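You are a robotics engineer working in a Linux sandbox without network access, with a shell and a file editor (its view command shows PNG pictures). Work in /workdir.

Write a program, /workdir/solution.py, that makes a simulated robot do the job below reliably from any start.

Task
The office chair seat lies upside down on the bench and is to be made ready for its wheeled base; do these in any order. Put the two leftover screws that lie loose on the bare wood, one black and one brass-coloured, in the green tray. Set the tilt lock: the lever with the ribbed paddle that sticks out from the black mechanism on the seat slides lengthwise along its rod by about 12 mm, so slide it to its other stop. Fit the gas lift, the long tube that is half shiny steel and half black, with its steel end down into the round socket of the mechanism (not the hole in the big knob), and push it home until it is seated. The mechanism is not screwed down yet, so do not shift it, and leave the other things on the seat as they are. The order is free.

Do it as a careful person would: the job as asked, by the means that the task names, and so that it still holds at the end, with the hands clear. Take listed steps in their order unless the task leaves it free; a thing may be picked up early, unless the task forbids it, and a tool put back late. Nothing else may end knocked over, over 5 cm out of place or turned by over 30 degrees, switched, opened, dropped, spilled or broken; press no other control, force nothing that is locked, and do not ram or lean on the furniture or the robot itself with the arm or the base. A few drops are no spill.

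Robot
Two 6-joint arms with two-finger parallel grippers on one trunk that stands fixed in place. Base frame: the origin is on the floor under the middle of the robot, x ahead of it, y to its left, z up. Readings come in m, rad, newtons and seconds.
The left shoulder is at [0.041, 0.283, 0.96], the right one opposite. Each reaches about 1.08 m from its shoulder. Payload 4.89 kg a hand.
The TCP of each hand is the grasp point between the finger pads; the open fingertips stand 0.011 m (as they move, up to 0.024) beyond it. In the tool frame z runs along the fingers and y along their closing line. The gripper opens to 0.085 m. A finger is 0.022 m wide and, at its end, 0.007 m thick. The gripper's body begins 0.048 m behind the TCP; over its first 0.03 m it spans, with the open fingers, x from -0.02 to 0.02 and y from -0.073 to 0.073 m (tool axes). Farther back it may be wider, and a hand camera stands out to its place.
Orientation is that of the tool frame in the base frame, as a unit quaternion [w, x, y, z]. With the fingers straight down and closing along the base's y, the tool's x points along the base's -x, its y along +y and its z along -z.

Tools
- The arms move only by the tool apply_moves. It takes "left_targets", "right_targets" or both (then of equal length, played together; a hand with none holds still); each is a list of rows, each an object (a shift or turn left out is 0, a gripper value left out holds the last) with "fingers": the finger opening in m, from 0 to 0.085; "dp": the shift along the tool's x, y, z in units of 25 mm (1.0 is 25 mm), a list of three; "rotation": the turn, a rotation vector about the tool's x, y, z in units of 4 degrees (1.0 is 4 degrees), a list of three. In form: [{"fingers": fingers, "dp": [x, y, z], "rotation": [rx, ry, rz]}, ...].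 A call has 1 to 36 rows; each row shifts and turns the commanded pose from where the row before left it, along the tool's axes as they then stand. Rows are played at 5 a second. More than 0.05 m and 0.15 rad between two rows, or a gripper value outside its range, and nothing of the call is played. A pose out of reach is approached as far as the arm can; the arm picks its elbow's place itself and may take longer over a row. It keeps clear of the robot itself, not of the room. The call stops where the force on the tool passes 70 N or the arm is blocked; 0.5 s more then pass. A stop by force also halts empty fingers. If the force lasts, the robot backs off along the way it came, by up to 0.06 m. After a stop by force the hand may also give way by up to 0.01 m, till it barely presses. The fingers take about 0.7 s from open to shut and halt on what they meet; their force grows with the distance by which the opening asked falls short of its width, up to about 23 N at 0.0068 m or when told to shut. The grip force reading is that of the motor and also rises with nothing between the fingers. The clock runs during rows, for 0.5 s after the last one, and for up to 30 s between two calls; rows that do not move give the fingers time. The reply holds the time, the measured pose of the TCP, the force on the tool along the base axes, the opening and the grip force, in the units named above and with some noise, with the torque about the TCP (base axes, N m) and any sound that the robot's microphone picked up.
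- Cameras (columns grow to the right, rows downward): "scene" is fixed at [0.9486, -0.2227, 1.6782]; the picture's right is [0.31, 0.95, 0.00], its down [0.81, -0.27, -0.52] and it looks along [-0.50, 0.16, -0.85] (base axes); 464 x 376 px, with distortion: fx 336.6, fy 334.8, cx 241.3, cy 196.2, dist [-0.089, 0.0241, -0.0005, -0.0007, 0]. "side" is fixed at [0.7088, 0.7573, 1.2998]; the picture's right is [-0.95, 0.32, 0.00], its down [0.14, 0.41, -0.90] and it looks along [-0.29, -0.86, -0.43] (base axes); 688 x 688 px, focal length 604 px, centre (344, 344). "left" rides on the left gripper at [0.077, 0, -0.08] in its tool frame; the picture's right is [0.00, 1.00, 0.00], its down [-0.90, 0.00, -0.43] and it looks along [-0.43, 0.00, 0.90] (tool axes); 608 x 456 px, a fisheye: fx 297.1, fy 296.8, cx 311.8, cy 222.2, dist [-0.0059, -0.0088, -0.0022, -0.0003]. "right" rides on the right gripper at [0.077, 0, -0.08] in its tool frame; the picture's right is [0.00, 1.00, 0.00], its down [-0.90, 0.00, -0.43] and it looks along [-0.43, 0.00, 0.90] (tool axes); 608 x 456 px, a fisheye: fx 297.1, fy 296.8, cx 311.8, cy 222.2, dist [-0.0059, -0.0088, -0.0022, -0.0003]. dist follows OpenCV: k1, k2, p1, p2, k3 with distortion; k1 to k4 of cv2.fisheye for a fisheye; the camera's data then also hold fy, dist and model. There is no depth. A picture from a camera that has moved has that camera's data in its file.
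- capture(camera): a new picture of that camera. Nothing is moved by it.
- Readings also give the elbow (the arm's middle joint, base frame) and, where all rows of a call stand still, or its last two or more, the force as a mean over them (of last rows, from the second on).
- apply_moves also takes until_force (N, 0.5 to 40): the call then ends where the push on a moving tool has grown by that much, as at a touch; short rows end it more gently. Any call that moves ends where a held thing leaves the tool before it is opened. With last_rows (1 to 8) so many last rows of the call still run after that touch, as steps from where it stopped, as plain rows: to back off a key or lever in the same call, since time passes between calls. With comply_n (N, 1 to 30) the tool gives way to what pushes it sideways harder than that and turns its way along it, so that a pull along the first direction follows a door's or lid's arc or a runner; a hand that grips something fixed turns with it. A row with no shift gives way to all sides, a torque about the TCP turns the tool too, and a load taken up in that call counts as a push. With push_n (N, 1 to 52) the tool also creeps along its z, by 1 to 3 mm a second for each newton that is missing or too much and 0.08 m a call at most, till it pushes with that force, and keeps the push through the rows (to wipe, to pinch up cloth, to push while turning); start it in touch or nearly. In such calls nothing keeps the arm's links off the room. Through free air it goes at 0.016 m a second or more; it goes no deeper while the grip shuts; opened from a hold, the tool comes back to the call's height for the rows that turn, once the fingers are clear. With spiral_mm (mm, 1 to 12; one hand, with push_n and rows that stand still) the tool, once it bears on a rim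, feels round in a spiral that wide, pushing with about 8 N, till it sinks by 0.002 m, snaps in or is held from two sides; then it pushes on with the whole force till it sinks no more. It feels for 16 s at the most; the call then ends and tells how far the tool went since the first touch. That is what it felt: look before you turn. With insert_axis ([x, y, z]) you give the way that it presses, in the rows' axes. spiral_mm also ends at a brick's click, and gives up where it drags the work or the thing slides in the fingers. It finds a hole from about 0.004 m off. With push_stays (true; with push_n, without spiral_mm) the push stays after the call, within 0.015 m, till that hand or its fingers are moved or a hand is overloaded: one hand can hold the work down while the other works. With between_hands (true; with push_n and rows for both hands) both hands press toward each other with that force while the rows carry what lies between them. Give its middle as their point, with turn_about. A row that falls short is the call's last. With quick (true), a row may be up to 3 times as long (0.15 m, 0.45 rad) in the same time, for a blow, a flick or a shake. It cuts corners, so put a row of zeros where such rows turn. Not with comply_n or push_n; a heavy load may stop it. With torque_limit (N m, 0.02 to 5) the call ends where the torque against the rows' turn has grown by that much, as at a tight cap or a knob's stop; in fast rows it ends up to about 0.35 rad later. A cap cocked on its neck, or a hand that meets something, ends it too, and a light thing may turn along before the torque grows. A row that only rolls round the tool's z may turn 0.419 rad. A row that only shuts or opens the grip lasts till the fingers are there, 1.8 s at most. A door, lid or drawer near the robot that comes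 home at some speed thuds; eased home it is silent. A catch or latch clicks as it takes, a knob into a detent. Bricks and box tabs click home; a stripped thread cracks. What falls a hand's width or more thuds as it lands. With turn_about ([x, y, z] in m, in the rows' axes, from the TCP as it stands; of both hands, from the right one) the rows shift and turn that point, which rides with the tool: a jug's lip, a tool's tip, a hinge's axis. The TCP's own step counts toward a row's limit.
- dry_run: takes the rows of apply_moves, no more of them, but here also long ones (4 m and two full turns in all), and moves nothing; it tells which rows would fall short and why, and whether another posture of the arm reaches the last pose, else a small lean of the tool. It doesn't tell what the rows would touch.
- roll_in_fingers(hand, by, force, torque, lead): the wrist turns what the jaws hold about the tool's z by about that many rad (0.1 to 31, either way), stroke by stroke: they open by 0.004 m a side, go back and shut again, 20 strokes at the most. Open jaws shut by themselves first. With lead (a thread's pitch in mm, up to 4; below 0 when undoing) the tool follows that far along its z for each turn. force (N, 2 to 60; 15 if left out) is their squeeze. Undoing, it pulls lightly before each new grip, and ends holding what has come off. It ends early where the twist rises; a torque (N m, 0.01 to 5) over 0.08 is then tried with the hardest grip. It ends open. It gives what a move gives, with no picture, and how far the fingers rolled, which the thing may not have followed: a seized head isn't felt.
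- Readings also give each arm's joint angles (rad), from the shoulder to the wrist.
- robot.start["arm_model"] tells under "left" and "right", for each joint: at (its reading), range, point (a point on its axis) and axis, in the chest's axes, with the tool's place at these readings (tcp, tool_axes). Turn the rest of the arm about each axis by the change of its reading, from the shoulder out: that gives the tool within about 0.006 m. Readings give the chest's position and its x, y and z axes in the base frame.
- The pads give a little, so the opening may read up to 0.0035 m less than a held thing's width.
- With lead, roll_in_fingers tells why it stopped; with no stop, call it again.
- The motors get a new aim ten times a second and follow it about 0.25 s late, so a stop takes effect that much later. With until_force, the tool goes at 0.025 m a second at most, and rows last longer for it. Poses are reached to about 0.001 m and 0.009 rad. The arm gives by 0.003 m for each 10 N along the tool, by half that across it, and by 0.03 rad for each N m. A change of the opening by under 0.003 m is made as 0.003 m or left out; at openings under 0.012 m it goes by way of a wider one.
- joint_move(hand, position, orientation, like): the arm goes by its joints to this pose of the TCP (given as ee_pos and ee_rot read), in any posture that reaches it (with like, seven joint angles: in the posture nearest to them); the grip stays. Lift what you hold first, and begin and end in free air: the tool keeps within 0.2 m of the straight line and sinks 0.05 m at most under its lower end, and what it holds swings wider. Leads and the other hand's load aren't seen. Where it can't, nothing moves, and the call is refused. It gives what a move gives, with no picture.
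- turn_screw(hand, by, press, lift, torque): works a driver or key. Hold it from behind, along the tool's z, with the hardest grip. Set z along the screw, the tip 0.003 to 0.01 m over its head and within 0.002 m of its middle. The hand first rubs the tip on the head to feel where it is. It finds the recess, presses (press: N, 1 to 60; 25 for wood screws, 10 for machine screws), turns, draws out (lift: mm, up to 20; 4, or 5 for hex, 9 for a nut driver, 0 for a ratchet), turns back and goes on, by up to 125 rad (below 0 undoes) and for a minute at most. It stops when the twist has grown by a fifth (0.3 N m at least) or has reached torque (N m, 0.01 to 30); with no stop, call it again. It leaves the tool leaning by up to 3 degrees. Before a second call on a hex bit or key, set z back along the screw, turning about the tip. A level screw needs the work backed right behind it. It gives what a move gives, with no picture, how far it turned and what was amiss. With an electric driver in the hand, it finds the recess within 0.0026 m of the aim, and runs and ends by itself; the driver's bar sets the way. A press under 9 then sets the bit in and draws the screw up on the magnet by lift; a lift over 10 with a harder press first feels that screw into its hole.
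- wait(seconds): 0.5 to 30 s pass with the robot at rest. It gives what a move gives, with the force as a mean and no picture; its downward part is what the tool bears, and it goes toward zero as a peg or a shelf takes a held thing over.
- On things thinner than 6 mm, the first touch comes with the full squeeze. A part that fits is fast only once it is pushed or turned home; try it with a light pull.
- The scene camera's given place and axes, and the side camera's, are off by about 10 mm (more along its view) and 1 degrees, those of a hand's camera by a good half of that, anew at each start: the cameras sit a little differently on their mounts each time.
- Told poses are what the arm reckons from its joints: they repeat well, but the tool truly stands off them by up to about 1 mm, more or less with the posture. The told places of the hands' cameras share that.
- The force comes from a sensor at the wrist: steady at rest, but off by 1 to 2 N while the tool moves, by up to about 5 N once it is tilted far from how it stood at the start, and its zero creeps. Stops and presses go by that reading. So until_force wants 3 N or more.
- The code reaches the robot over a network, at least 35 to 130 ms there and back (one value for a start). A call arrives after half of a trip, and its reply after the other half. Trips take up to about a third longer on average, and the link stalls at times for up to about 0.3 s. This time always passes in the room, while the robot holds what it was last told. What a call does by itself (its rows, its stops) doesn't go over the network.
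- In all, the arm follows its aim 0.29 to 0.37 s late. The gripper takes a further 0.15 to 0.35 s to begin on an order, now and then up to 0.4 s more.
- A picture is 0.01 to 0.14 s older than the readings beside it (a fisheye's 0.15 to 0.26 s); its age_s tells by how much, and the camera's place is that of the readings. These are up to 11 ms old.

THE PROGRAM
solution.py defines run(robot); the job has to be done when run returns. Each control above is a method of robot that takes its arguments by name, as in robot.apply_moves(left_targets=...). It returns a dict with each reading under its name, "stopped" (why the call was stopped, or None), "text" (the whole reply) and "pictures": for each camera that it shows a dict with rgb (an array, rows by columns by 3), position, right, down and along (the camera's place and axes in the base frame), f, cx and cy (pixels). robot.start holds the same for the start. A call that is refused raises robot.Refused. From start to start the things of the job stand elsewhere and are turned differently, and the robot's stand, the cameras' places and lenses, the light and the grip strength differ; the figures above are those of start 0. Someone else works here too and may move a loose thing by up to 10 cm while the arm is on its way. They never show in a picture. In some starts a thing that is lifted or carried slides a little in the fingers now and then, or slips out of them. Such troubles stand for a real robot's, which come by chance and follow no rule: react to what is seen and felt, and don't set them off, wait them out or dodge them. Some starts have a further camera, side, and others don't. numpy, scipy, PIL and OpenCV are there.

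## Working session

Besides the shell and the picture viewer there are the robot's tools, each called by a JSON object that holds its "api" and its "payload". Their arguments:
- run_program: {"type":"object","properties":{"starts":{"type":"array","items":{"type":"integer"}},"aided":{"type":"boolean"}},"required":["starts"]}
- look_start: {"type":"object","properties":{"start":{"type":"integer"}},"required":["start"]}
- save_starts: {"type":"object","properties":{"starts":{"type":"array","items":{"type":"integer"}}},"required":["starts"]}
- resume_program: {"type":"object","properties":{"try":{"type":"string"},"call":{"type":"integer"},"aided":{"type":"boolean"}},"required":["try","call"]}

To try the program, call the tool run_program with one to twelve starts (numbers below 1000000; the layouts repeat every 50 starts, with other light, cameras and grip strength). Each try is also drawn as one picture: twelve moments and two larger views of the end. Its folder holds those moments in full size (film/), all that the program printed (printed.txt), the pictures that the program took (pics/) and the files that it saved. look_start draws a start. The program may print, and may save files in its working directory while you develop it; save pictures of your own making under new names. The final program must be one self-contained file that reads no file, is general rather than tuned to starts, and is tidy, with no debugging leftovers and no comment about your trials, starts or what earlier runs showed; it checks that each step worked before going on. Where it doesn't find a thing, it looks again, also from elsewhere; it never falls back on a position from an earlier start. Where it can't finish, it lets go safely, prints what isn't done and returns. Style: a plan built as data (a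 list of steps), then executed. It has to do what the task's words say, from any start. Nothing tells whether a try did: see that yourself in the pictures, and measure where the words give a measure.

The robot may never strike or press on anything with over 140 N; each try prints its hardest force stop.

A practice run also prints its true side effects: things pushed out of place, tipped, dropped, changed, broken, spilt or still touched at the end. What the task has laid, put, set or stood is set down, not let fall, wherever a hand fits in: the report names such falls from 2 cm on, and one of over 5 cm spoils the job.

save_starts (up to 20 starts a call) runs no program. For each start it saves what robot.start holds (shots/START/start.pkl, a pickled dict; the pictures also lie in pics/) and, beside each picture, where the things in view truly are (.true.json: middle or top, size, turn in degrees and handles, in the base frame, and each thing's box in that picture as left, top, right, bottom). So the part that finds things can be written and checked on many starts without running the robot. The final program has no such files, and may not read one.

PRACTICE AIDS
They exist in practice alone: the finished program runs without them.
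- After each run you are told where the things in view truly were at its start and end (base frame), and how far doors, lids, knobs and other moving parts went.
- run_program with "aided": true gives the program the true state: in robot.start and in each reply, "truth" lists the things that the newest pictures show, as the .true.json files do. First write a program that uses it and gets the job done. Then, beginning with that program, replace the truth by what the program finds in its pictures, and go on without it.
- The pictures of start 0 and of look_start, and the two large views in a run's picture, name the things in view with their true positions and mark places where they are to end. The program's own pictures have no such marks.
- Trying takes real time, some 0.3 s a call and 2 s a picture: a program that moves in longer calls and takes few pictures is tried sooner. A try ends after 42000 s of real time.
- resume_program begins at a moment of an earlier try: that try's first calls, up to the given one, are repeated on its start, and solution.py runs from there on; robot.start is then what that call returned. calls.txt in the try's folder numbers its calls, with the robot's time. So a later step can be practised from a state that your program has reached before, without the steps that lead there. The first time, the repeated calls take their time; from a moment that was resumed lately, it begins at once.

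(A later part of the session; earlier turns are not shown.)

```bash
cd /workdir && cat src/f_scene.py src/g_job.py
```

```text
# ---------------------------------------------------------------- the bench and its free room

WORKSPACE = np.array([0.1, -0.5]), np.array([1.1, 0.52])
CELL = 0.004
SEAT_HEIGHT, CLUTTER_HEIGHT = 0.095, 0.04
BEAM_FRONT, BEAM_TOP = 0.18, 0.88


def around(point, reach):
    return point - reach, point + reach


def filled_hull(mask):
    hull = np.zeros(mask.shape, np.uint8)
    if mask.any():
        cv2.fillConvexPoly(hull, cv2.convexHull(cv2.findNonZero(mask.astype(np.uint8))), 1)
    return hull > 0


def largest_patch(mask):
    labels, _ = ndimage.label(mask)
    return mask & (labels == np.bincount(labels[mask], minlength=1).argmax())


class Scene:
    """Where everything is, as a set of views from all around shows it; what they do not show is None."""

    def __init__(self, views, bench):
        self.bench = bench
        self.cells = grid(*WORKSPACE, bench, CELL)
        self.tray = self.if_sure(find_tray(views, WORKSPACE, bench), 0.4)
        self.lift = self.if_sure(find_lift(views, WORKSPACE, bench), 0.55)
        self.mechanism = self.if_sure(find_mechanism(views, WORKSPACE, bench), 0.7)
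        wood = largest_patch(ndimage.binary_opening(fuse(views, self.cells, "wood")[0] > 0.7, iterations=3))
        wood = ndimage.binary_closing(wood, iterations=3)
        self.seat = self.find_seat(views)
        taken = self.seat | self.under(self.tray, TRAY_SHAPE, 0.004) | self.under(self.lift, LIFT_SHAPE, 0.008)
        self.bare = ndimage.binary_erosion(wood & ~taken, iterations=2)
        self.clutter = ndimage.binary_opening(filled_hull(wood) & ~wood & ~ndimage.binary_dilation(taken, iterations=6), iterations=2)
        region = self.cells[self.bare].min(axis=0), self.cells[self.bare].max(axis=0)
        self.screws = {kind: self.if_sure(find_screw(views, region, bench, kind, 0.0015, self.is_bare), 0.45) for kind in SCREW_LENGTH}

    @staticmethod
    def if_sure(thing, score):
        return thing if thing.score > score else None

    def find_seat(self, views):
        """The cells under the seat: at its widest levels, nearly all views show dull cloth there."""
        solid = np.zeros(self.cells.shape[:2], bool)
        for level in (0.055, 0.07):
            samples = [view.sample(self.cells + UP * level, view.dull) for view in views]
            solid |= sum(dull * seen for dull, seen in samples) > 0.7 * sum(seen for _, seen in samples)
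        core = largest_patch(ndimage.binary_opening(solid & (self.cells[..., 0] > BEAM_FRONT + 0.08), iterations=4))
        return filled_hull(ndimage.binary_dilation(core, iterations=12, mask=solid))

    def under(self, thing, shape, margin=0.0):
        return beside(self.cells, shape, thing.at, thing.angle) < margin if thing else np.zeros(self.cells.shape[:2], bool)

    def index(self, points):
        return np.moveaxis((points - self.cells[0, 0]) / CELL, -1, 0)

    def is_bare(self, points):
        return ndimage.map_coordinates(self.bare, self.index(points)[:2], order=0)

    def room(self, without):
        """A function that tells how far points are from all that stands on the bench, except the named thing."""
        parts = [(self.seat, SEAT_HEIGHT), (self.clutter, CLUTTER_HEIGHT), (self.cells[..., 0] < BEAM_FRONT, BEAM_TOP - self.bench),
                 (self.under(self.tray, TRAY_SHAPE) & ~self.under(self.tray, TRAY_SHAPE, -0.006), TRAY_HEIGHT),
                 (self.under(self.mechanism, [(-KNOB_TO_SOCKET - KNOB_RADIUS, 0.03, KNOB_RADIUS)]), KNOB_HEIGHT)]
        if without != "lift":
            parts += [(self.under(self.lift, [box]), SLEEVE_RADIUS + box[2]) for box in LIFT_SHAPE]
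        for kind, screw in self.screws.items():
            if screw and kind != without:
                half, height = (0.006, SCREW_LENGTH[kind]) if screw.upright else (SCREW_LENGTH[kind] / 2, 0.012)
                parts.append((self.under(screw, [(-half, half, 0.006)]), height))
        heights = np.max([mask * height for mask, height in parts], axis=0)
        distance = ndimage.distance_transform_edt(heights[..., None] <= np.arange(0, 0.25, CELL)) * CELL - CELL / 2
        return lambda points: ndimage.map_coordinates(distance, self.index(points), order=1, mode="nearest")


def hand_points(opening):
    """Points on a gripper with its camera and wrist, in the tool frame."""
    camera = block([0.03, 0.1], [-0.02, 0.02], [-0.135, -0.068])
    plug = block([-0.065, -0.03], [-0.02, 0.02], [-0.15, -0.09])
    wrist = block([-0.04, 0.04], [-0.04, 0.04], [-0.2, -0.11])
    return np.unique(np.vstack([outline(part) for part in gripper_parts(opening) + [camera, plug, wrist]]).round(4), axis=0)


def clearance(room, points, poses):
    return room(np.vstack([place + points @ rot.T for place, rot in poses])).min()


def lowest(points, rot):
    return (points @ rot[2]).min()


def carry_path(room, points, start, end, floor):
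    """A low way from above start to above end that keeps the points clear, if there is one."""
    detours = [0 * UP] + [0.07 * heading(angle) for angle in range(0, 360, 45)]
    for height in (TRAY_HEIGHT + 0.012, 0.065, SEAT_HEIGHT + 0.035):
        z = floor + height - min(lowest(points, start[1]), lowest(points, end[1]))
        first, last = (at_height(start[0], z), start[1]), (at_height(end[0], z), end[1])
        wanted = min(0.008, clearance(room, points, [first, last]) - 0.001)
        paths = [[first, (first[0] + a, first[1]), (last[0] + b, last[1]), last] for a in detours for b in detours]
        paths.sort(key=lambda path: np.linalg.norm(np.diff([place for place, _ in path], axis=0), axis=1).sum())
        for path in paths:
            if clearance(room, points, poses_along(path, 0.015, 0.15)) > wanted:
                return path
    return None


# ---------------------------------------------------------------- the job: looking

# Where both hands stop to take pictures of the whole bench: x, y, z, yaw, lean.
SURVEY = [
    {"left": (0.60, 0.28, 1.05, 0, 0), "right": (0.70, -0.10, 1.12, 0, 0)},
    {"left": (0.42, 0.28, 1.00, 0, 20), "right": (0.80, -0.20, 1.10, 80, -15)},
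    {"left": (0.45, 0.28, 0.98, -70, -25), "right": (0.55, -0.25, 1.02, 60, -20)},
    {"left": (0.78, 0.12, 1.10, -70, -10), "right": (0.38, -0.18, 1.00, 0, 20)},
    {"left": (0.42, 0.08, 1.00, 50, 15), "right": (0.45, -0.25, 1.00, -50, 10)},
    {"left": (0.50, 0.30, 1.00, 130, 0), "right": (0.48, -0.04, 1.00, -130, 0)},
]
PARKED = {"left": (np.array([0.45, 0.52, 1.08]), tool(0)), "right": (np.array([0.45, -0.52, 1.08]), tool(0))}
CRUISE_HEIGHT, HOVER_HEIGHT = 0.25, 0.145


class Workplace:
    """The robot at the bench: what it knows of the scene, and how it looks and gets out of trouble."""

    def __init__(self, robot):
        self.robot = robot
        self.arms = Arms(robot)
        self.mounts = dict.fromkeys(HANDS, np.zeros(6))
        self.wood = {}
        self.scene = None
        self.surveys = 0
        self.way_back = None

    def picture(self, hand):
        picture = self.robot.capture(camera=hand)["pictures"][hand]
        return View(picture, hand, self.arms.width(hand), self.mounts[hand])

    def look(self, hand, *path, **options):
        if path:
            self.arms.go(hand, *path, **options)
        view = self.picture(hand)
        classify(view, self.wood[hand])
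        return view

    def survey(self):
        """Look over the whole bench, each time from other sides."""
        twist = (0, 25, -25)[self.surveys % 3]
        self.surveys += 1
        views = []
        for stop in SURVEY:
            self.arms.travel({hand: [(np.array([x, y, z]), tool(np.clip(yaw + twist, -130, 130), lean))]
                              for hand, (x, y, z, yaw, lean) in stop.items()}, opening=WIDE_OPEN)
            views += [self.picture(hand) for hand in HANDS]
        self.mounts, texture = calibrate(views)
        bench = bench_level(texture)
        for hand in HANDS:
            own = [view for view in views if view.hand == hand]
            self.wood[hand] = wood_colour(own, texture[abs(texture[:, 2] - bench) < 0.003])
            for view in own:
                classify(view, self.wood[hand])
        self.scene = Scene(views, bench)
        log("scene", bench, self.scene.tray, self.scene.lift, self.scene.mechanism, self.scene.screws)

    def above(self, pose, height):
        return at_height(pose[0], self.scene.bench + height), pose[1]

    def way_to(self, hand, pose):
        """The path over everything on the bench to where the hand hovers above the pose."""
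        here = self.arms.pose(hand)
        rise = [self.above(here, CRUISE_HEIGHT)] if here[0][2] < self.scene.bench + CRUISE_HEIGHT - 0.02 else []
        return rise + [self.above(pose, CRUISE_HEIGHT), self.above(pose, HOVER_HEIGHT)]

    def park(self, hand):
        if np.linalg.norm(self.arms.place(hand) - PARKED[hand][0]) > 0.02:
            self.arms.go(hand, *self.way_to(hand, self.arms.pose(hand))[:-2], PARKED[hand])

    def lower(self, hand, pose, last, stride=0.003):
        """Straight down to the pose, feeling for anything in the way over the last stretch; tells how far short it ended."""
        self.arms.go(hand, (pose[0] + UP * last, pose[1]), stride=0.02)
        self.arms.feel(hand, pose[0] - self.arms.place(hand), 4, stride)
        return self.arms.place(hand)[2] - pose[0][2]

    def put_back(self):
        """Lay whatever a hand carries back where it was taken from, and raise the hands."""
        if self.way_back:
            (hand, path, opening), self.way_back = self.way_back, None
            if self.arms.width(hand) > 0.0015 and self.arms.travel({hand: path[:-1]}, stride=0.025, swing=0.1):
                self.arms.feel(hand, path[-1][0] - self.arms.place(hand), 4)
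            self.arms.grip([hand], opening)
        if self.scene:
            for hand in HANDS:
                rise = self.way_to(hand, self.arms.pose(hand))[:-2]
                if rise:
                    self.arms.travel({hand: rise})


# ---------------------------------------------------------------- the job: screws

PICK_OPENING, RELEASE_OPENING = 0.03, 0.022
LEANS = (0, 15, -15, 30, -30)


class Screws:
    """Takes the loose screws to the tray."""

    def __init__(self, place):
        self.place = place
        self.arms = place.arms
        self.stowed = []

    def stow(self, kind, again):
        scene = self.place.scene
        if not scene.tray:
            raise Trouble("the tray is not to be seen")
        if again and self.lies_in_tray(kind, "right"):
            return
        if not scene.screws[kind]:
            raise Trouble(f"the {kind} screw is not to be seen")
        hand, ends = self.pick(kind)
        self.lay_down(kind, hand, ends)
        if not self.lies_in_tray(kind, hand):
            raise Trouble(f"the {kind} screw is not to be seen in the tray")

    def grasp_pose(self, screw, yaw, lean):
        """The fingertips reach the bench beside a lying screw, and halfway down a standing one."""
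        rot = tool(yaw, lean)
        tips = block([-0.011, 0.011], [0], [fingertip_reach(0.006)])
        height = self.place.scene.bench + (0.013 if screw.upright else 0.001) - lowest(tips, rot)
        pinch = rot[:, 2] * (tips[0, 2] - (0.012 if screw.upright else 0.004))
        return at_height(screw.at - pinch, height), rot

    def choose_grasp(self, kind):
        scene = self.place.scene
        screw, room, points = scene.screws[kind], scene.room(kind), hand_points(PICK_OPENING)
        yaws = ([(yaw, 0) for yaw in range(-150, 151, 15)] if screw.upright else
                [(wrap(screw.angle + flip + skew), skew) for flip in (0, 180) for skew in (0, 18, -18)])
        nearer = "left" if screw.at[1] > 0.15 else "right"
        options = []
        for (yaw, skew), lean, hand in itertools.product(yaws, LEANS, HANDS):
            pose = self.grasp_pose(screw, yaw, lean)
            free = clearance(room, points, [pose])
            if free > 0:
                options.append((abs(lean) / 60 + abs(skew) / 30 + abs(yaw) / 200 + (hand != nearer) - 120 * min(free, 0.02), hand, yaw, lean))
        for _, hand, yaw, lean in sorted(options)[:30]:
            self.place.park(other(hand))
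            pose = self.grasp_pose(screw, yaw, lean)
            over_tray = self.place.above((scene.tray.at, tool(0)), HOVER_HEIGHT)
            if self.arms.can_follow(hand, self.place.way_to(hand, pose) + [pose, over_tray]):
                return hand, yaw, lean
        raise Trouble(f"no hand fits around the {kind} screw")

    def pick(self, kind):
        """Take the screw; gives the hand and the screw's ends in that hand's frame."""
        scene = self.place.scene
        screw = scene.screws[kind]
        hand, yaw, lean = self.choose_grasp(kind)
        view = self.place.look(hand, *self.place.way_to(hand, self.grasp_pose(screw, yaw, lean)), opening=WIDE_OPEN)
        seen = find_screw([view], around(screw.at, 0.04), scene.bench, kind, 0.0007, scene.is_bare, stances=[screw.upright])
        log("close", kind, hand, yaw, lean, seen, (seen.at - screw.at) * 1000)
        if seen.score < 0.35 or np.linalg.norm(seen.at - screw.at) > 0.007:
            raise Trouble(f"the {kind} screw is no longer where it was")
        screw = screw._replace(at=(screw.at + seen.at) / 2)
        pose = self.grasp_pose(screw, yaw, lean)
        self.arms.go(hand, self.place.above(pose, HOVER_HEIGHT - 0.01), opening=PICK_OPENING)
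        if self.place.lower(hand, (pose[0] + UP * (0 if screw.upright else 0.004), pose[1]), 0.1, 0.005) > 0.004:
            raise Trouble(f"something is in the way to the {kind} screw")
        if not screw.upright:
            self.arms.feel(hand, UP * -0.009, 3, 0.001)
            log("touch", (self.arms.place(hand) - pose[0]) * 1000, self.arms.force(hand))
            self.arms.shift([hand], UP * 0.001)
        self.arms.grip([hand], 0.0)
        place, rot = self.arms.pose(hand)
        self.place.way_back = hand, [self.place.above(pose, HOVER_HEIGHT), (place + UP * 0.02, rot), (place, rot)], PICK_OPENING
        log("gripped", self.arms.width(hand), (place - pose[0]) * 1000, self.arms.force(hand))
        if not 0.0015 < self.arms.width(hand) < 0.016:
            raise Trouble(f"the fingers missed the {kind} screw")
        foot, length = at_height(screw.at, scene.bench), SCREW_LENGTH[kind]
        ends = [foot, foot + UP * length] if screw.upright else [foot + side * heading(yaw) * length / 2 for side in (-1, 1)]
        return hand, (np.array(ends) - place) @ rot

    def choose_release(self, kind, hand, ends):
        """The way to a pose just over the tray's floor, beside what is there; a standing screw is tilted so that it lies down."""
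        scene = self.place.scene
        here = self.arms.pose(hand)
        room, points = scene.room(kind), np.vstack([hand_points(RELEASE_OPENING), ends])
        axis = heading(scene.tray.angle)
        spot = scene.tray.at + axis * (-0.02 if self.stowed and self.stowed[-1] @ axis > 0 else 0.02)
        options = []
        for yaw, lean in itertools.product(range(-165, 166, 15), LEANS):
            rot = tool(yaw, lean)
            slant = np.degrees(np.arcsin(min(abs(unit(ends[1] - ends[0]) @ rot[2]), 1)))
            pose = at_height(spot - rot @ ends.mean(axis=0), scene.bench + TRAY_FLOOR + 0.002 - lowest(points, rot)), rot
            free = clearance(room, points, [pose])
            if free > 0.002:
                cost = abs(yaw - yaw_of(here[1])) / 200 + abs(lean) / 60 + slant / 100 + (slant > 65) - 150 * min(free, 0.014)
                options.append((cost, pose))
        for _, pose in sorted(options, key=lambda option: option[0])[:30]:
            path = carry_path(room, points, here, pose, scene.bench)
            if path and self.arms.can_follow(hand, path + [pose]):
                return path, pose
        raise Trouble("the hand does not fit into the tray")

    def lay_down(self, kind, hand, ends):
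        scene = self.place.scene
        for _ in range(4):
            path, pose = self.choose_release(kind, hand, ends)
            view = self.place.look(hand, *path, stride=0.025)
            if self.arms.width(hand) < 0.0015:
                raise Trouble(f"the {kind} screw slipped out of the fingers")
            tray = find_tray([view], around(scene.tray.at, 0.22), scene.bench)
            log("tray", tray, (tray.at - scene.tray.at) * 1000, "release", pose[0], yaw_of(pose[1]), pose[1][2, 2], len(path))
            if tray.score < 0.25:
                raise Trouble("the tray is no longer where it was")
            if np.linalg.norm(tray.at - scene.tray.at) < 0.012 and abs(wrap(tray.angle - scene.tray.angle, 180)) < 12:
                break
            scene.tray = tray
        else:
            raise Trouble("the tray was not found twice at the same place")
        self.arms.feel(hand, pose[0] - self.arms.place(hand), 4, 0.003)
        log("lowered", (self.arms.place(hand) - pose[0]) * 1000, self.arms.width(hand))
        if self.arms.place(hand)[2] - pose[0][2] > 0.016:
            raise Trouble("something is in the way to the tray's floor")
        self.arms.grip([hand], RELEASE_OPENING)
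        self.place.way_back = None
        self.arms.go(hand, self.place.above(pose, HOVER_HEIGHT), stride=0.02)

    def lies_in_tray(self, kind, hand):
        """Look into the tray from two sides."""
        scene = self.place.scene
        self.place.park(other(hand))
        views = []
        for yaw in np.clip(yaw_of(self.arms.pose(hand)[1]), -50, 50) + np.array([0, 50]):
            pose = facing(at_height(scene.tray.at, scene.bench), 0.25, yaw, 5)
            path = self.place.way_to(hand, pose)[:-1] if np.linalg.norm(self.arms.place(hand) - pose[0]) > 0.12 else []
            views.append(self.place.look(hand, *path, pose, opening=WIDE_OPEN))
        tray = find_tray(views, around(scene.tray.at, 0.2), scene.bench)
        screw = find_screw(views, around(tray.at, 0.09), scene.bench + TRAY_FLOOR, kind, 0.0007,
                           lambda points: beside(points, TRAY_SHAPE, tray.at, tray.angle) < -0.005, on_wood=False)
        log("in tray", kind, tray, screw)
        if tray.score < 0.4 or screw.score < 0.4:
            return False
        scene.tray, scene.screws[kind] = tray, None
        self.stowed.append(screw.at - tray.at)
        return True
```

```bash
cd /workdir && cat src/h_lift.py src/i_plan.py; cat dev/ev.py dev/pics.py dev/sumlog.sh
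```

```text
# ---------------------------------------------------------------- the job: gas lift and tilt lock

LIFT_WEIGHT, GRIP_ON_SLEEVE, GRIP_LEAN = 9.7, 0.022, 20
TIP_HOVER, BORE_DEPTH = 0.045, 0.031
PECKS = [0 * UP] + [0.0013 * heading(angle) for angle in (60, 240, 120, 300, 0, 180)]


class Fitting:
    """The left hand brings the gas lift by its sleeve and then holds the mechanism down through it; the right one does the rest."""

    def __init__(self, place):
        self.place = place
        self.arms = place.arms
        self.mechanism = None
        self.tip = self.axis = None
        self.hanging = 0.0
        self.in_socket = False
        self.lever_start = None

    def on_mechanism(self, x, y, z):
        """A point given in the mechanism's axes, from the middle of the socket's rim."""
        return self.mechanism.at + turn(UP, self.mechanism.angle) @ [x, y, z]

    def tip_place(self):
        place, rot = self.arms.pose("left")
        return place + rot @ self.tip

    def depth(self):
        return self.mechanism.at[2] - self.tip_place()[2]

    def push(self):
        """How hard the left hand pushes the lift down, beyond letting it rest by its weight."""
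        return self.arms.force("left")[2] - self.hanging - LIFT_WEIGHT

    def upright_pose(self, tip):
        """The left hand's pose that holds the lift plumb with its lower end at tip."""
        rot = tool(self.mechanism.angle - 31, GRIP_LEAN - 90)
        rot = Rotation.align_vectors([UP], [rot @ self.axis])[0].as_matrix() @ rot
        return tip - rot @ self.tip, rot

    def check_held(self):
        if abs(self.arms.width("left") - 2 * SLEEVE_RADIUS) > 0.006:
            raise Trouble("the gas lift's sleeve is not in the fingers")

    def stand_in_socket(self, again):
        scene = self.place.scene
        if not (scene.lift and scene.mechanism):
            raise Trouble("the gas lift or the mechanism is not to be seen")
        self.mechanism = scene.mechanism
        self.place.park("right")
        self.carry(self.pick())
        for _ in range(3):
            self.line_up()
            if any(self.enter(offset) for offset in PECKS):
                self.place.way_back, self.in_socket = None, True
                return
            self.arms.go("left", self.upright_pose(self.on_mechanism(0, 0, TIP_HOVER)), stride=0.01)
        raise Trouble("the gas lift does not enter the socket")

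    def grasp_pose(self, lift, roll):
        axis = heading(lift.angle)
        return lift.at + axis * GRIP_ON_SLEEVE, turn(axis, roll) @ tool(wrap(lift.angle), GRIP_LEAN)

    def pick(self):
        scene = self.place.scene
        room, points = scene.room("lift"), hand_points(0.075)
        roll = min((0, 15, -15, 30, -30), key=lambda roll: abs(roll) / 5000 - min(
            clearance(room, points, [self.grasp_pose(scene.lift, roll)]), 0.008))
        view = self.place.look("left", *self.place.way_to("left", self.grasp_pose(scene.lift, roll))[:-1], opening=WIDE_OPEN)
        views = [view, self.place.look("left", self.place.above(self.grasp_pose(scene.lift, roll), HOVER_HEIGHT))]
        lift = find_lift(views[1:], around(scene.lift.at, 0.3), scene.bench)
        log("lift close", roll, lift, (lift.at - scene.lift.at) * 1000, find_lift(views, around(scene.lift.at, 0.3), scene.bench))
        if lift.score < 0.35 or np.linalg.norm(lift.at - scene.lift.at) > 0.008 or abs(wrap(lift.angle - scene.lift.angle)) > 5:
            raise Trouble("the gas lift is no longer where it was")
        pose = self.grasp_pose(scene.lift, roll)
        self.arms.grip(["left"], 0.075)
        if self.place.lower("left", pose, 0.1, 0.005) > 0.004:
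            raise Trouble("something is in the way to the gas lift")
        self.arms.grip(["left"], 0.0)
        self.place.way_back = "left", [(pose[0] + UP * 0.02, pose[1]), pose], 0.075
        self.check_held()
        self.axis = pose[1].T @ heading(scene.lift.angle)
        self.tip = -self.axis * (STEEL_LENGTH + GRIP_ON_SLEEVE)
        return pose

    def carry(self, grasp):
        """Turn the lift upright beside the seat, and bring it over the socket from the side that is free of the knob."""
        path = [(grasp[0] + UP * 0.1, grasp[1])]
        path += [self.upright_pose(self.on_mechanism(x, y, TIP_HOVER + rise)) for x, y, rise in ((-0.15, 0.31, 0), (0, 0.12, 0.01), (0, 0, 0))]
        for pose in path:
            self.arms.go("left", pose, stride=0.025, swing=0.1)
            self.check_held()
            self.place.way_back[1].insert(0, pose)

    def socket_views(self):
        yaws = sorted(self.mechanism.angle + np.array([37, 86]), key=lambda yaw: abs(yaw - yaw_of(self.arms.pose("right")[1])))
        return [self.place.look("right", facing(self.on_mechanism(0, 0, 0.055), 0.24, yaw, -36), opening=WIDE_OPEN) for yaw in yaws]

    def sight_lift(self):
        """See the tube and the socket together from two sides, so that the camera's own errors drop out."""
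        views = self.socket_views()
        self.check_held()
        tip, axis, score = find_tube(views, self.tip_place())
        rims = [find_socket(view, self.mechanism.at) for view in views]
        log("tube", (tip - self.tip_place()) * 1000, axis, score, [((rim.at - self.mechanism.at) * 1000, rim.score) for rim in rims])
        if score < 0.15 or min(rim.score for rim in rims) < 0.25:
            raise Trouble("the gas lift's end and the socket are not to be seen together")
        sides = np.array([np.cross(UP, view.place - rim.at) for view, rim in zip(views, rims)] + [UP])
        socket = np.linalg.solve(sides, [side @ rim.at for side, rim in zip(sides, rims + rims[:1])])
        place, rot = self.arms.pose("left")
        self.mechanism, self.tip, self.axis = self.mechanism._replace(at=socket), rot.T @ (tip - place), rot.T @ axis
        log("socket", socket, "tip", tip)

    def line_up(self):
        for _ in range(4):
            self.sight_lift()
            off = np.linalg.norm((self.tip_place() - self.mechanism.at)[:2])
            lean = np.linalg.norm((self.arms.pose("left")[1] @ self.axis)[:2])
            if off < 0.005 and lean < 0.02:
                break
            self.arms.go("left", self.upright_pose(self.on_mechanism(0, 0, TIP_HOVER)), stride=0.01, swing=0.04)
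        self.arms.go("left", self.upright_pose(self.on_mechanism(0, 0, 0.004)), stride=0.008, swing=0.04)
        self.hanging = self.arms.force("left")[2]

    def enter(self, offset):
        """Lower the lift that much off the socket's middle; tells whether it went down the bore."""
        for _ in range(4):
            miss = self.mechanism.at + offset - self.tip_place()
            log("miss", miss * 1000)
            if np.linalg.norm(miss[:2]) < 0.0003 and abs(miss[2]) < 0.005:
                break
            self.arms.shift(["left"], miss, 0.004)
        self.arms.feel("left", UP * -(BORE_DEPTH + 0.035), 4, 0.002)
        self.check_held()
        log("entered", offset, (self.tip_place() - self.mechanism.at) * 1000, self.push())
        if self.depth() > 0.02:
            return True
        self.arms.shift(["left"], UP * self.depth(), 0.004)
        return False

    def press(self, force, most=0.016):
        """Bring the left hand's push on the lift to that force."""
        gone = 0.0
        for _ in range(12):
            step = np.clip((force - self.push()) / 2500, -0.003, 0.003)
            if abs(force - self.push()) < 1.5 or abs(gone + step) > most:
                break
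            self.arms.shift(["left"], UP * -step)
            gone += step
            log("press", step, self.push(), self.depth())
        return gone

    def push_home(self, again):
        """With the lift resting in the bore, the right hand takes the steel and both push until it snaps in."""
        self.press(2)
        rot = tool(self.mechanism.angle + 86, -60)
        steel = self.on_mechanism(0, 0, 0.097)
        before = steel - rot[:, 2] * 0.08, rot
        self.arms.go("right", before, opening=0.055)
        self.arms.go("right", (steel, rot), stride=0.015)
        unloaded = self.arms.force("right")
        self.arms.heard = ""
        self.arms.grip(["right"], 0.0)
        log("steel", self.arms.width("right"), self.arms.force("right") - unloaded, self.arms.force("left"), self.arms.heard)
        if abs(self.arms.width("right") - 2 * STEEL_RADIUS) < 0.005:
            for _ in range(16):
                if "snap" in self.arms.heard or self.push() + (self.arms.force("right") - unloaded)[2] > 46:
                    break
                self.arms.shift(HANDS, UP * -0.001)
                log("push", self.push(), self.arms.force("right") - unloaded, self.depth(), self.arms.heard)
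        self.arms.grip(["right"], 0.055)
        self.arms.go("right", before, stride=0.02)
        self.press(0)
        depth = self.depth()
        self.press(-LIFT_WEIGHT - 5, most=0.011)
        fast = self.push() < -LIFT_WEIGHT - 3
        log("pulled", self.push(), depth - self.depth(), self.arms.heard)
        self.press(0)
        if not fast:
            raise Trouble("the gas lift is not fast in the socket")

    def rod_pose(self, hub, rod_bearing):
        """The right hand's pose on the rod next to the hub, leaning away from the paddle."""
        axis = heading(rod_bearing)
        rot = turn(axis, -18) @ tool(rod_bearing)
        return hub + axis * 0.02 - rot[:, 2] * 0.008, rot

    def sight_lever(self):
        """The lever, and how far it stands from the middle of its travel toward the mechanism."""
        halfway = self.on_mechanism(*HUB_HALFWAY)
        place, rot = self.rod_pose(halfway, self.mechanism.angle + 88)
        lever = find_lever(self.place.look("right", (place - rot[:, 2] * 0.1, rot), opening=0.06), self.mechanism)
        log("lever", lever, (lever.at - halfway) * 1000)
        if lever.score < 0.1:
            raise Trouble("the lever is not to be seen")
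        return lever, (lever.at - halfway) @ heading(self.mechanism.angle + 90)

    def slide_lever(self, again):
        lever, before = self.sight_lever()
        if self.lever_start is None:
            self.lever_start = before
        sign = -np.sign(self.lever_start)
        way, left_to_go = sign * heading(self.mechanism.angle + 90), LEVER_TRAVEL - sign * (before - self.lever_start)
        self.press(15)
        place, rot = self.rod_pose(lever.at, lever.angle)
        self.arms.go("right", (place - rot[:, 2] * 0.04, rot), opening=0.036)
        self.arms.feel("right", rot[:, 2] * 0.04, 4)
        unloaded = self.arms.force("right")
        self.arms.heard = ""
        self.arms.grip(["right"], 0.0)
        gripped = self.arms.place("right")
        log("rod", self.arms.width("right"), (gripped - place) * 1000, self.arms.force("right") - unloaded)
        for _ in range(24 if abs(self.arms.width("right") - 2 * ROD_RADIUS) < 0.004 else 0):
            self.arms.shift(["right"], way * 0.001)
            gone, force = (self.arms.place("right") - gripped) @ way, (unloaded - self.arms.force("right")) @ way
            log("slide", round(gone * 1000, 1), round(force, 1), self.arms.force("right") - unloaded, self.arms.force("left"), self.arms.heard)
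            if force > (6 if gone > left_to_go - 0.002 else 18):
                break
        self.arms.grip(["right"], 0.036)
        self.press(0)
        if sign * (self.sight_lever()[1] - self.lever_start) < LEVER_TRAVEL - 0.002:
            raise Trouble("the lever has not reached its other stop")

    def let_go(self, again):
        """Take the left hand off the lift, and see that the lift stays plumb."""
        if self.arms.width("left") < WIDE_OPEN - 0.01:
            self.press(0)
            self.arms.grip(["left"], WIDE_OPEN)
            place, rot = self.arms.pose("left")
            self.arms.go("left", (place - rot[:, 2] * 0.14, rot), stride=0.02)
        _, axis, score = find_tube(self.socket_views(), self.mechanism.at)
        log("standing", axis, score)
        self.place.park("right")
        if np.linalg.norm(axis[:2]) > np.radians(2.5):
            raise Trouble("the gas lift leans")


# ---------------------------------------------------------------- the plan

Step = namedtuple("Step", "what do tries on_bench")


def brief(x):
    if isinstance(x, dict):
        return "{" + " ".join(f"{k}:{brief(v)}" for k, v in x.items()) + "}"
    if isinstance(x, (tuple, list)):
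        return "(" + " ".join(map(brief, x)) + ")"
    if isinstance(x, np.ndarray):
        return "[" + " ".join(f"{v:.4g}" if abs(v) > 1e-4 else "0" for v in x.ravel().round(4)) + "]"
    return f"{x:.4g}" if isinstance(x, (float, np.floating)) else str(x)


def log(*a):
    with open("log.txt", "a") as file:
        file.write(" ".join(map(brief, a)) + "\n")


def run(robot):
    place = Workplace(robot)
    screws, fitting = Screws(place), Fitting(place)
    plan = [
        Step("put the black screw in the tray", partial(screws.stow, "black"), 4, True),
        Step("put the brass screw in the tray", partial(screws.stow, "brass"), 4, True),
        Step("stand the gas lift in the socket", fitting.stand_in_socket, 4, True),
        Step("push the gas lift home", fitting.push_home, 3, False),
        Step("slide the tilt lock", fitting.slide_lever, 3, False),
        Step("leave the gas lift standing", fitting.let_go, 2, False),
    ]
    undone = []
    stale = True
    for step in plan:
        for attempt in range(step.tries if step.on_bench or fitting.in_socket else 0):
            try:
                if stale and step.on_bench:
                    place.survey()
                    stale = False
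                log("==", step.what, place.arms.reply["time"])
                step.do(attempt > 0)
                break
            except (Trouble, robot.Refused) as trouble:
                print(f"{step.what}: {trouble}")
                log("TROUBLE", trouble, place.arms.reply["stopped"])
                if step.on_bench:
                    with suppress(Trouble, robot.Refused):
                        place.put_back()
                    stale = True
        else:
            undone.append(step.what)
    print("not done: " + "; ".join(undone) if undone else "all done")
import sys,time,glob,pickle,os,importlib,types
sys.path.insert(0,'/workdir/dev')
import numpy as np,cv2
from pics import *
np.set_printoptions(precision=4,suppress=True,linewidth=170)
S=types.ModuleType('S')
exec(compile(''.join(open(f).read() for f in sorted(glob.glob('/workdir/src/*.py'))),'sol','exec'),S.__dict__)
RUNS=['022_start1']+[f'023_start{s}' for s in (0,3,8,11,16,28,29)]
def startof(run): return int(run.split('start')[1])
def survey(run,fresh=False):
    P=load(run+'/')[:12] if False else [p for p in load(run) ][:12]
    f=f'/workdir/v/cal_{run}.pkl'
    if fresh or not os.path.exists(f):
        V=[S.View(d,c,0.085,np.zeros(6)) for n,c,d in P]
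        pickle.dump(S.calibrate(V),open(f,'wb'))
    m,pts=pickle.load(open(f,'rb'))
    return [S.View(d,c,0.085,m[c]) for n,c,d in P],m,pts
def ready(run):
    V,m,pts=survey(run); b=S.bench_level(pts); bp=pts[abs(pts[:,2]-b)<0.003]
    W={h:S.wood_colour([v for v in V if v.hand==h],bp) for h in S.HANDS}
    for v in V: S.classify(v,W[v.hand])
    return V,m,b,W
REG=(np.array([0.17,-0.45]),np.array([1.0,0.55]))
def views_of(run,nums,opening=0.085):
    V,m,b,W=ready(run); out=[]
    for n,c,d in load(run):
        if n in nums:
            v=S.View(d,c,opening,m[c]); S.classify(v,W[c]); out.append(v)
    return out
import glob,json,os,cv2,numpy as np
def load(run,cams=('left','right'),first=False):
    out=[]
    for f in sorted(glob.glob(f'/workdir/runs/{run}'+('' if 'start' in run else '*')+'/pics/*.png')):
        n,c=os.path.basename(f)[:-4].split('_')
        if c not in cams or (int(n)==0 and not first): continue
        d=json.load(open(f[:-4]+'.json')); d['rgb']=cv2.imread(f)[:,:,::-1].copy()
        out.append((int(n),c,d))
    return out
def sheet(ims,path,k=4,size=None,labels=None):
    ims=[np.ascontiguousarray(i if i.ndim==3 else np.dstack([i]*3)) for i in ims]
    size=size or ims[0].shape[1::-1]
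    ims=[cv2.resize(i.astype(np.uint8),size,interpolation=cv2.INTER_AREA if i.shape[1]>size[0] else cv2.INTER_CUBIC) for i in ims]
    for j,i in enumerate(ims): cv2.putText(i,str(labels[j] if labels else j),(4,16),0,0.5,(255,255,0),1)
    while len(ims)%k: ims.append(ims[0]*0)
    cv2.imwrite(path,np.vstack([np.hstack(ims[i:i+k]) for i in range(0,len(ims),k)])[:,:,::-1])
def truth(s):
    N={}
    for f in glob.glob(f'/workdir/shots/{s%50}/pics/*.true.json'):
        for t in json.load(open(f))['things']: N.setdefault(t['name'],t)
    blk=np.array(N['extra long blackened cross-head screw']['centre']); d=blk-[0.415,-0.035,0.754]
    return dict(black=blk,brass=np.array(N['brass-coloured cross-head screw']['centre']),tray=np.array(N['green parts tray']['centre']),tray_yaw=N['green parts tray']['yaw'],off=d,socket=d+[0.8203,-0.0537,0.8777],knob=d+[0.74,-0.047,0.954],shoulder=d+[0.542,0.266,0.775])
if __name__=='__main__':
    import sys
    P=load(sys.argv[1],('left','right','side','scene'))
    if len(sys.argv)>2: P=[p for p in P if str(p[0]) in sys.argv[2:]]
    sheet([p[2]['rgb'] for p in P],'/workdir/v/a.png',4 if len(P)>6 else 3 if len(P)>4 else 2,(456,342) if len(P)>6 else (608,456),[f'{p[0]} {p[1]}' for p in P])
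#!/bin/bash
# usage: sumlog.sh RUNNUM
for d in /workdir/runs/$1_start*; do python3 - $d <<'P'
import sys,re
d=sys.argv[1]; L=open(d+'/log.txt').read().splitlines()
g=lambda k:[l for l in L if l.startswith(k)]
last=lambda l:re.findall(r'[-\d.e]+(?=\))',l)
out=[d.split('start')[1]]
out.append('surv%d'%len(g('scene')))
out.append('close '+','.join(l.split(') [')[0].split()[-1][:4] for l in g('close')))
out.append('tray '+','.join(l.split(') [')[0].split()[-1][:4] for l in g('tray')))
out.append('in '+','.join(l.split()[-1][:4] for l in g('in tray')))
out.append('tube '+';'.join(l[5:].split(' ((')[0] for l in g('tube')))
out.append('ent '+','.join(l.split('] ')[1].split()[-1] for l in g('entered')))
out.append('push%d'%len(g('push'))+' snap' *any('snap' in l for l in L)+' pull '+','.join(l.split()[1] for l in g('pulled')))
s=[float(l.split()[2]) for l in g('slide')]
out.append('brk %.1f'%max(s[:7]) if s else '')
out.append('lev '+','.join(l.split('[')[-1].split()[1] for l in g('lever')))
out.append(';'.join(g('standing')))
print(' | '.join(out))
for l in g('TROUBLE'): print('     ',l[:200])
P
done
```

```bash
cd /workdir && ls runs/026_start4; cat runs/026_start4/calls.txt | sed -n 1,80p | cut -c1-220; cat runs/026_start4/log.txt | head -30 | cut -c1-250
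```

```text
calls.txt
film
film.png
log.txt
pics
printed.txt
solution.py
1 3.1 s apply_moves
2 3.2 s capture
3 3.3 s capture
4 7.0 s apply_moves
5 7.1 s capture
6 7.2 s capture
7 11.5 s apply_moves
8 11.6 s capture
9 11.7 s capture
10 15.6 s apply_moves
11 15.7 s capture
12 15.8 s capture
13 20.9 s apply_moves
14 21.0 s capture
15 21.1 s capture
16 24.8 s apply_moves
17 24.9 s capture
18 25.0 s capture
19 39.2 s apply_moves
20 39.3 s dry_run
21 45.0 s apply_moves
22 45.1 s capture
23 47.3 s apply_moves
24 48.8 s apply_moves
25 53.7 s apply_moves
26 55.0 s apply_moves
27 57.1 s apply_moves
28 58.4 s apply_moves
29 59.9 s apply_moves
30 62.4 s apply_moves
31 62.8 s dry_run
32 64.3 s apply_moves
33 65.6 s apply_moves
34 67.9 s apply_moves
35 70.2 s apply_moves
36 73.1 s apply_moves
37 73.2 s capture
38 73.2 s capture
39 77.0 s apply_moves
40 77.0 s capture
41 77.1 s capture
42 81.4 s apply_moves
43 81.5 s capture
44 81.6 s capture
45 85.5 s apply_moves
46 85.6 s capture
47 85.7 s capture
48 90.8 s apply_moves
49 90.9 s capture
50 91.0 s capture
51 94.7 s apply_moves
52 94.8 s capture
53 94.8 s capture
54 106.2 s apply_moves
55 109.7 s apply_moves
56 109.7 s capture
57 112.5 s apply_moves
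58 112.5 s capture
59 113.2 s dry_run
60 116.9 s apply_moves
61 116.9 s capture
62 119.1 s apply_moves
63 120.6 s apply_moves
64 125.5 s apply_moves
65 126.8 s apply_moves
66 128.9 s apply_moves
67 130.2 s apply_moves
68 131.7 s apply_moves
69 134.2 s apply_moves
70 134.7 s dry_run
71 138.6 s apply_moves
72 138.7 s capture
73 141.8 s apply_moves
74 143.2 s apply_moves
75 145.4 s apply_moves
76 147.9 s apply_moves
77 150.1 s apply_moves
78 150.2 s capture
79 152.9 s apply_moves
80 152.9 s capture
scene 0.7498 ([0.3565 -0.2345 0.7748] 72.4 0.7585) ([0.591 0.2645 0.7748] 0.8 0.781) ([0.8695 -0.0545 0.8778] -5 0.9942) {black:([0.4655 -0.0345 0.7548] 18 False 0.7844) brass:([0.485 0.033 0.7758] 0 True 0.7224)}
== put the black screw in the tray 24.8
close black right 18 0 ([0.4647 -0.0346 0.7548] 18 False 0.8783) [-0.8 -0.1 0]
touch [-0.2 -0.65 -1.942] [-0.04 -0.17 -0.24]
gripped 0.0055 [-0.1 -0.65 -0.9417] [0 -0.35 -0.3]
TROUBLE the right hand did not get to [ 0.362 -0.216  0.811] None
scene 0.7502 ([0.3565 -0.2345 0.7752] 72.4 0.7564) ([0.591 0.2645 0.7752] -8.882e-16 0.7945) ([0.8695 -0.0545 0.8782] -5 0.9952) {black:([0.4655 -0.036 0.7552] 18 False 0.7663) brass:([0.485 0.033 0.7762] 0 True 0.6827)}
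== put the black screw in the tray 94.7
in tray black ([0.3545 -0.234 0.7752] 72.4 0.7531) ([0.3051 -0.2757 0.7882] 0 True 0.2569)
close black right 18 0 ([0.4647 -0.0361 0.7552] 18 False 0.8694) [-0.8 -0.1 0]
touch [-0.6 -0.85 -2.205] [0 -0.28 0.33]
gripped 0.0055 [-0.9 -0.95 -1.305] [-0.13 -0.38 0.02]
tray ([0.353 -0.234 0.7752] 72.6 0.528) [-3.5 0.5 0] release [0.3616 -0.2163 0.7783] 15 -1 4
lowered [0.0542 -0.1103 0.2314] 0.0055
in tray black ([0.3545 -0.234 0.7752] 72.4 0.8352) ([0.3618 -0.2155 0.7572] 18 False 0.8731)
== put the brass screw in the tray 152.9
close brass right 0 0 ([0.4849 0.0336 0.7762] 0 True 0.8184) [-0.1 0.6 0]
gripped 0.0116 [-0.15 -0.6 -0.3046] [-0.02 -0.26 -0.12]
tray ([0.355 -0.235 0.7752] 72.6 0.4567) [0.5 -1 0] release [0.359 -0.2566 0.7862] -15 -0.866 4
lowered [0.6345 -0.3597 1.774] 0.0116
in tray brass ([0.3535 -0.2335 0.7752] 72.4 0.7715) ([0.3538 -0.2542 0.7572] 162 False 0.8768)
== stand the gas lift in the socket 189.6
lift close 0 ([0.591 0.265 0.7752] 0.8 0.6725) [0 0.493 0] ([0.591 0.2649 0.7752] 0.8 0.8222)
tube [4.699 -3.797 -3.999] [-0.0177 0.015 0.9997] 0.4512 (([-1.6 0.4 0] 0.8166) ([-1 -1.2 0] 0.778))
socket [0.8689 -0.0535 0.8782] tip [0.8752 -0.0582 0.9192]
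tube [0.7705 0.9357 -0.5] [-0.0054 -0.0079 1] 0.4615 (([-0.2 -2.2 0] 0.808) ([-1.4 -0.8 0] 0.8046))
socket [0.8691 -0.0533 0.8782] tip [0.8701 -0.0525 0.9227]
miss [-0.0858 -0.2447 -4.232]
entered [0 0 0] [-0.1175 0.7514 -27.87] -8.05
== push the gas lift home 247.4
```

```bash
cd /workdir && cat runs/026_start8/log.txt | cut -c1-330 | head -40; grep -n -i "stop\|left the\|slip" runs/026_start8/calls.txt | cut -c1-250 | head -20
```

```text
scene 0.7503 ([0.303 -0.2715 0.7753] 115.8 0.7784) ([0.5405 0.215 0.7753] 0.8 0.7519) ([0.82 -0.104 0.8783] -5 0.9947) {black:([0.4145 -0.0845 0.7553] 18 False 0.7331) brass:([0.3395 0.145 0.7763] 0 True 0.6953)}
== put the black screw in the tray 24.9
close black right 18 0 ([0.4151 -0.0839 0.7553] 18 False 0.8633) [0.6 0.6 0]
touch [0.2 0.3 -1.594] [0.26 -0.11 0.21]
gripped 0.0056 [0.4 0.3 -0.7941] [0.41 -0.17 -0.01]
tray ([0.2985 -0.2735 0.7753] 115 0.4319) [-4.5 -2 0] release [0.2948 -0.2532 0.7787] 15 -1 4
lowered [0.1411 -0.4906 0.8624] 0.0056
in tray black ([0.2995 -0.2725 0.7753] 115 0.8664) ([0.2956 -0.2526 0.7573] 18 False 0.8728)
== put the brass screw in the tray 80.6
close brass right 0 0 ([0.338 0.1442 0.7763] 0 True 0.8056) [-1.5 -0.8 0]
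gripped 0.0115 [-0.05 0.1 -0.4941] [0.36 0.05 -0.21]
tray ([0.3 -0.272 0.7753] 116.6 0.4443) [0.5 0.5 0] release [0.3185 -0.2876 0.7862] 15 -0.866 4
lowered [-0.0404 0.1395 0.9247] 0.0115
in tray brass ([0.3 -0.2735 0.7753] 115.8 0.8581) ([0.3143 -0.2893 0.7573] 18 False 0.8556)
== stand the gas lift in the socket 119.8
lift close 0 ([0.5405 0.2155 0.7753] 0.8 0.6143) [0 0.493 0] ([0.5405 0.2155 0.7753] 0.8 0.7927)
TROUBLE the left hand did not get to [0.562 0.215 0.875] None
scene 0.75 ([0.303 -0.2715 0.775] 115.8 0.7431) ([0.5275 0.206 0.775] -8.882e-16 0.7371) ([0.82 -0.104 0.878] -5 0.9976) {black:([0.203 -0.0735 0.786] 0 True 0.5752) brass:None}
== stand the gas lift in the socket 177.1
lift close -15 ([0.528 0.205 0.775] -8.882e-16 0.5717) [0.5 -1 0] ([0.528 0.205 0.775] -8.882e-16 0.7758)
TROUBLE the left hand did not get to [0.55  0.206 0.875] None
scene 0.7496 ([0.303 -0.27 0.7746] 116.6 0.7509) ([0.519 0.2027 0.7746] 10.8 0.7667) ([0.82 -0.1025 0.8776] -4 0.9975) {black:([0.203 -0.0575 0.7856] 0 True 0.6507) brass:None}
== stand the gas lift in the socket 245.5
lift close 0 ([0.519 0.2031 0.7746] 10.8 0.6283) [0.0089 0.4063 0] ([0.5191 0.2027 0.7746] 10.8 0.8058)
tube [1.924 2.422 4] [-0.0044 -0.0029 1] 0.4298 (([-0.8 -1 0] 0.7936) ([0 -1.8 0] 0.7608))
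socket [0.8202 -0.1029 0.8776] tip [0.8212 -0.1001 0.9262]
miss [-1.103 -0.5447 -4.218]
miss [-0.5034 0.0553 -0.0178]
miss [-0.2034 -0.1447 -0.1178]
entered [0 0 0] [0.0193 -0.5416 -29.58] -8.09
== push the gas lift home 309.8
press 0.003 -1.68 0.02998
press 0.001472 3 0.03068
steel 0.0275 [-4.13 0.6 1.51] [4.57 0.42 4.91] heard: snap
press -0.00248 2.89 0.02958
press -0.001156 -0.42 0.02958
press -0.003 -7.08 0.02958
press -0.003 -15.59 0.02958
pulled -15.59 0 heard: snap
press 0.003 -11.32 0.02958
```

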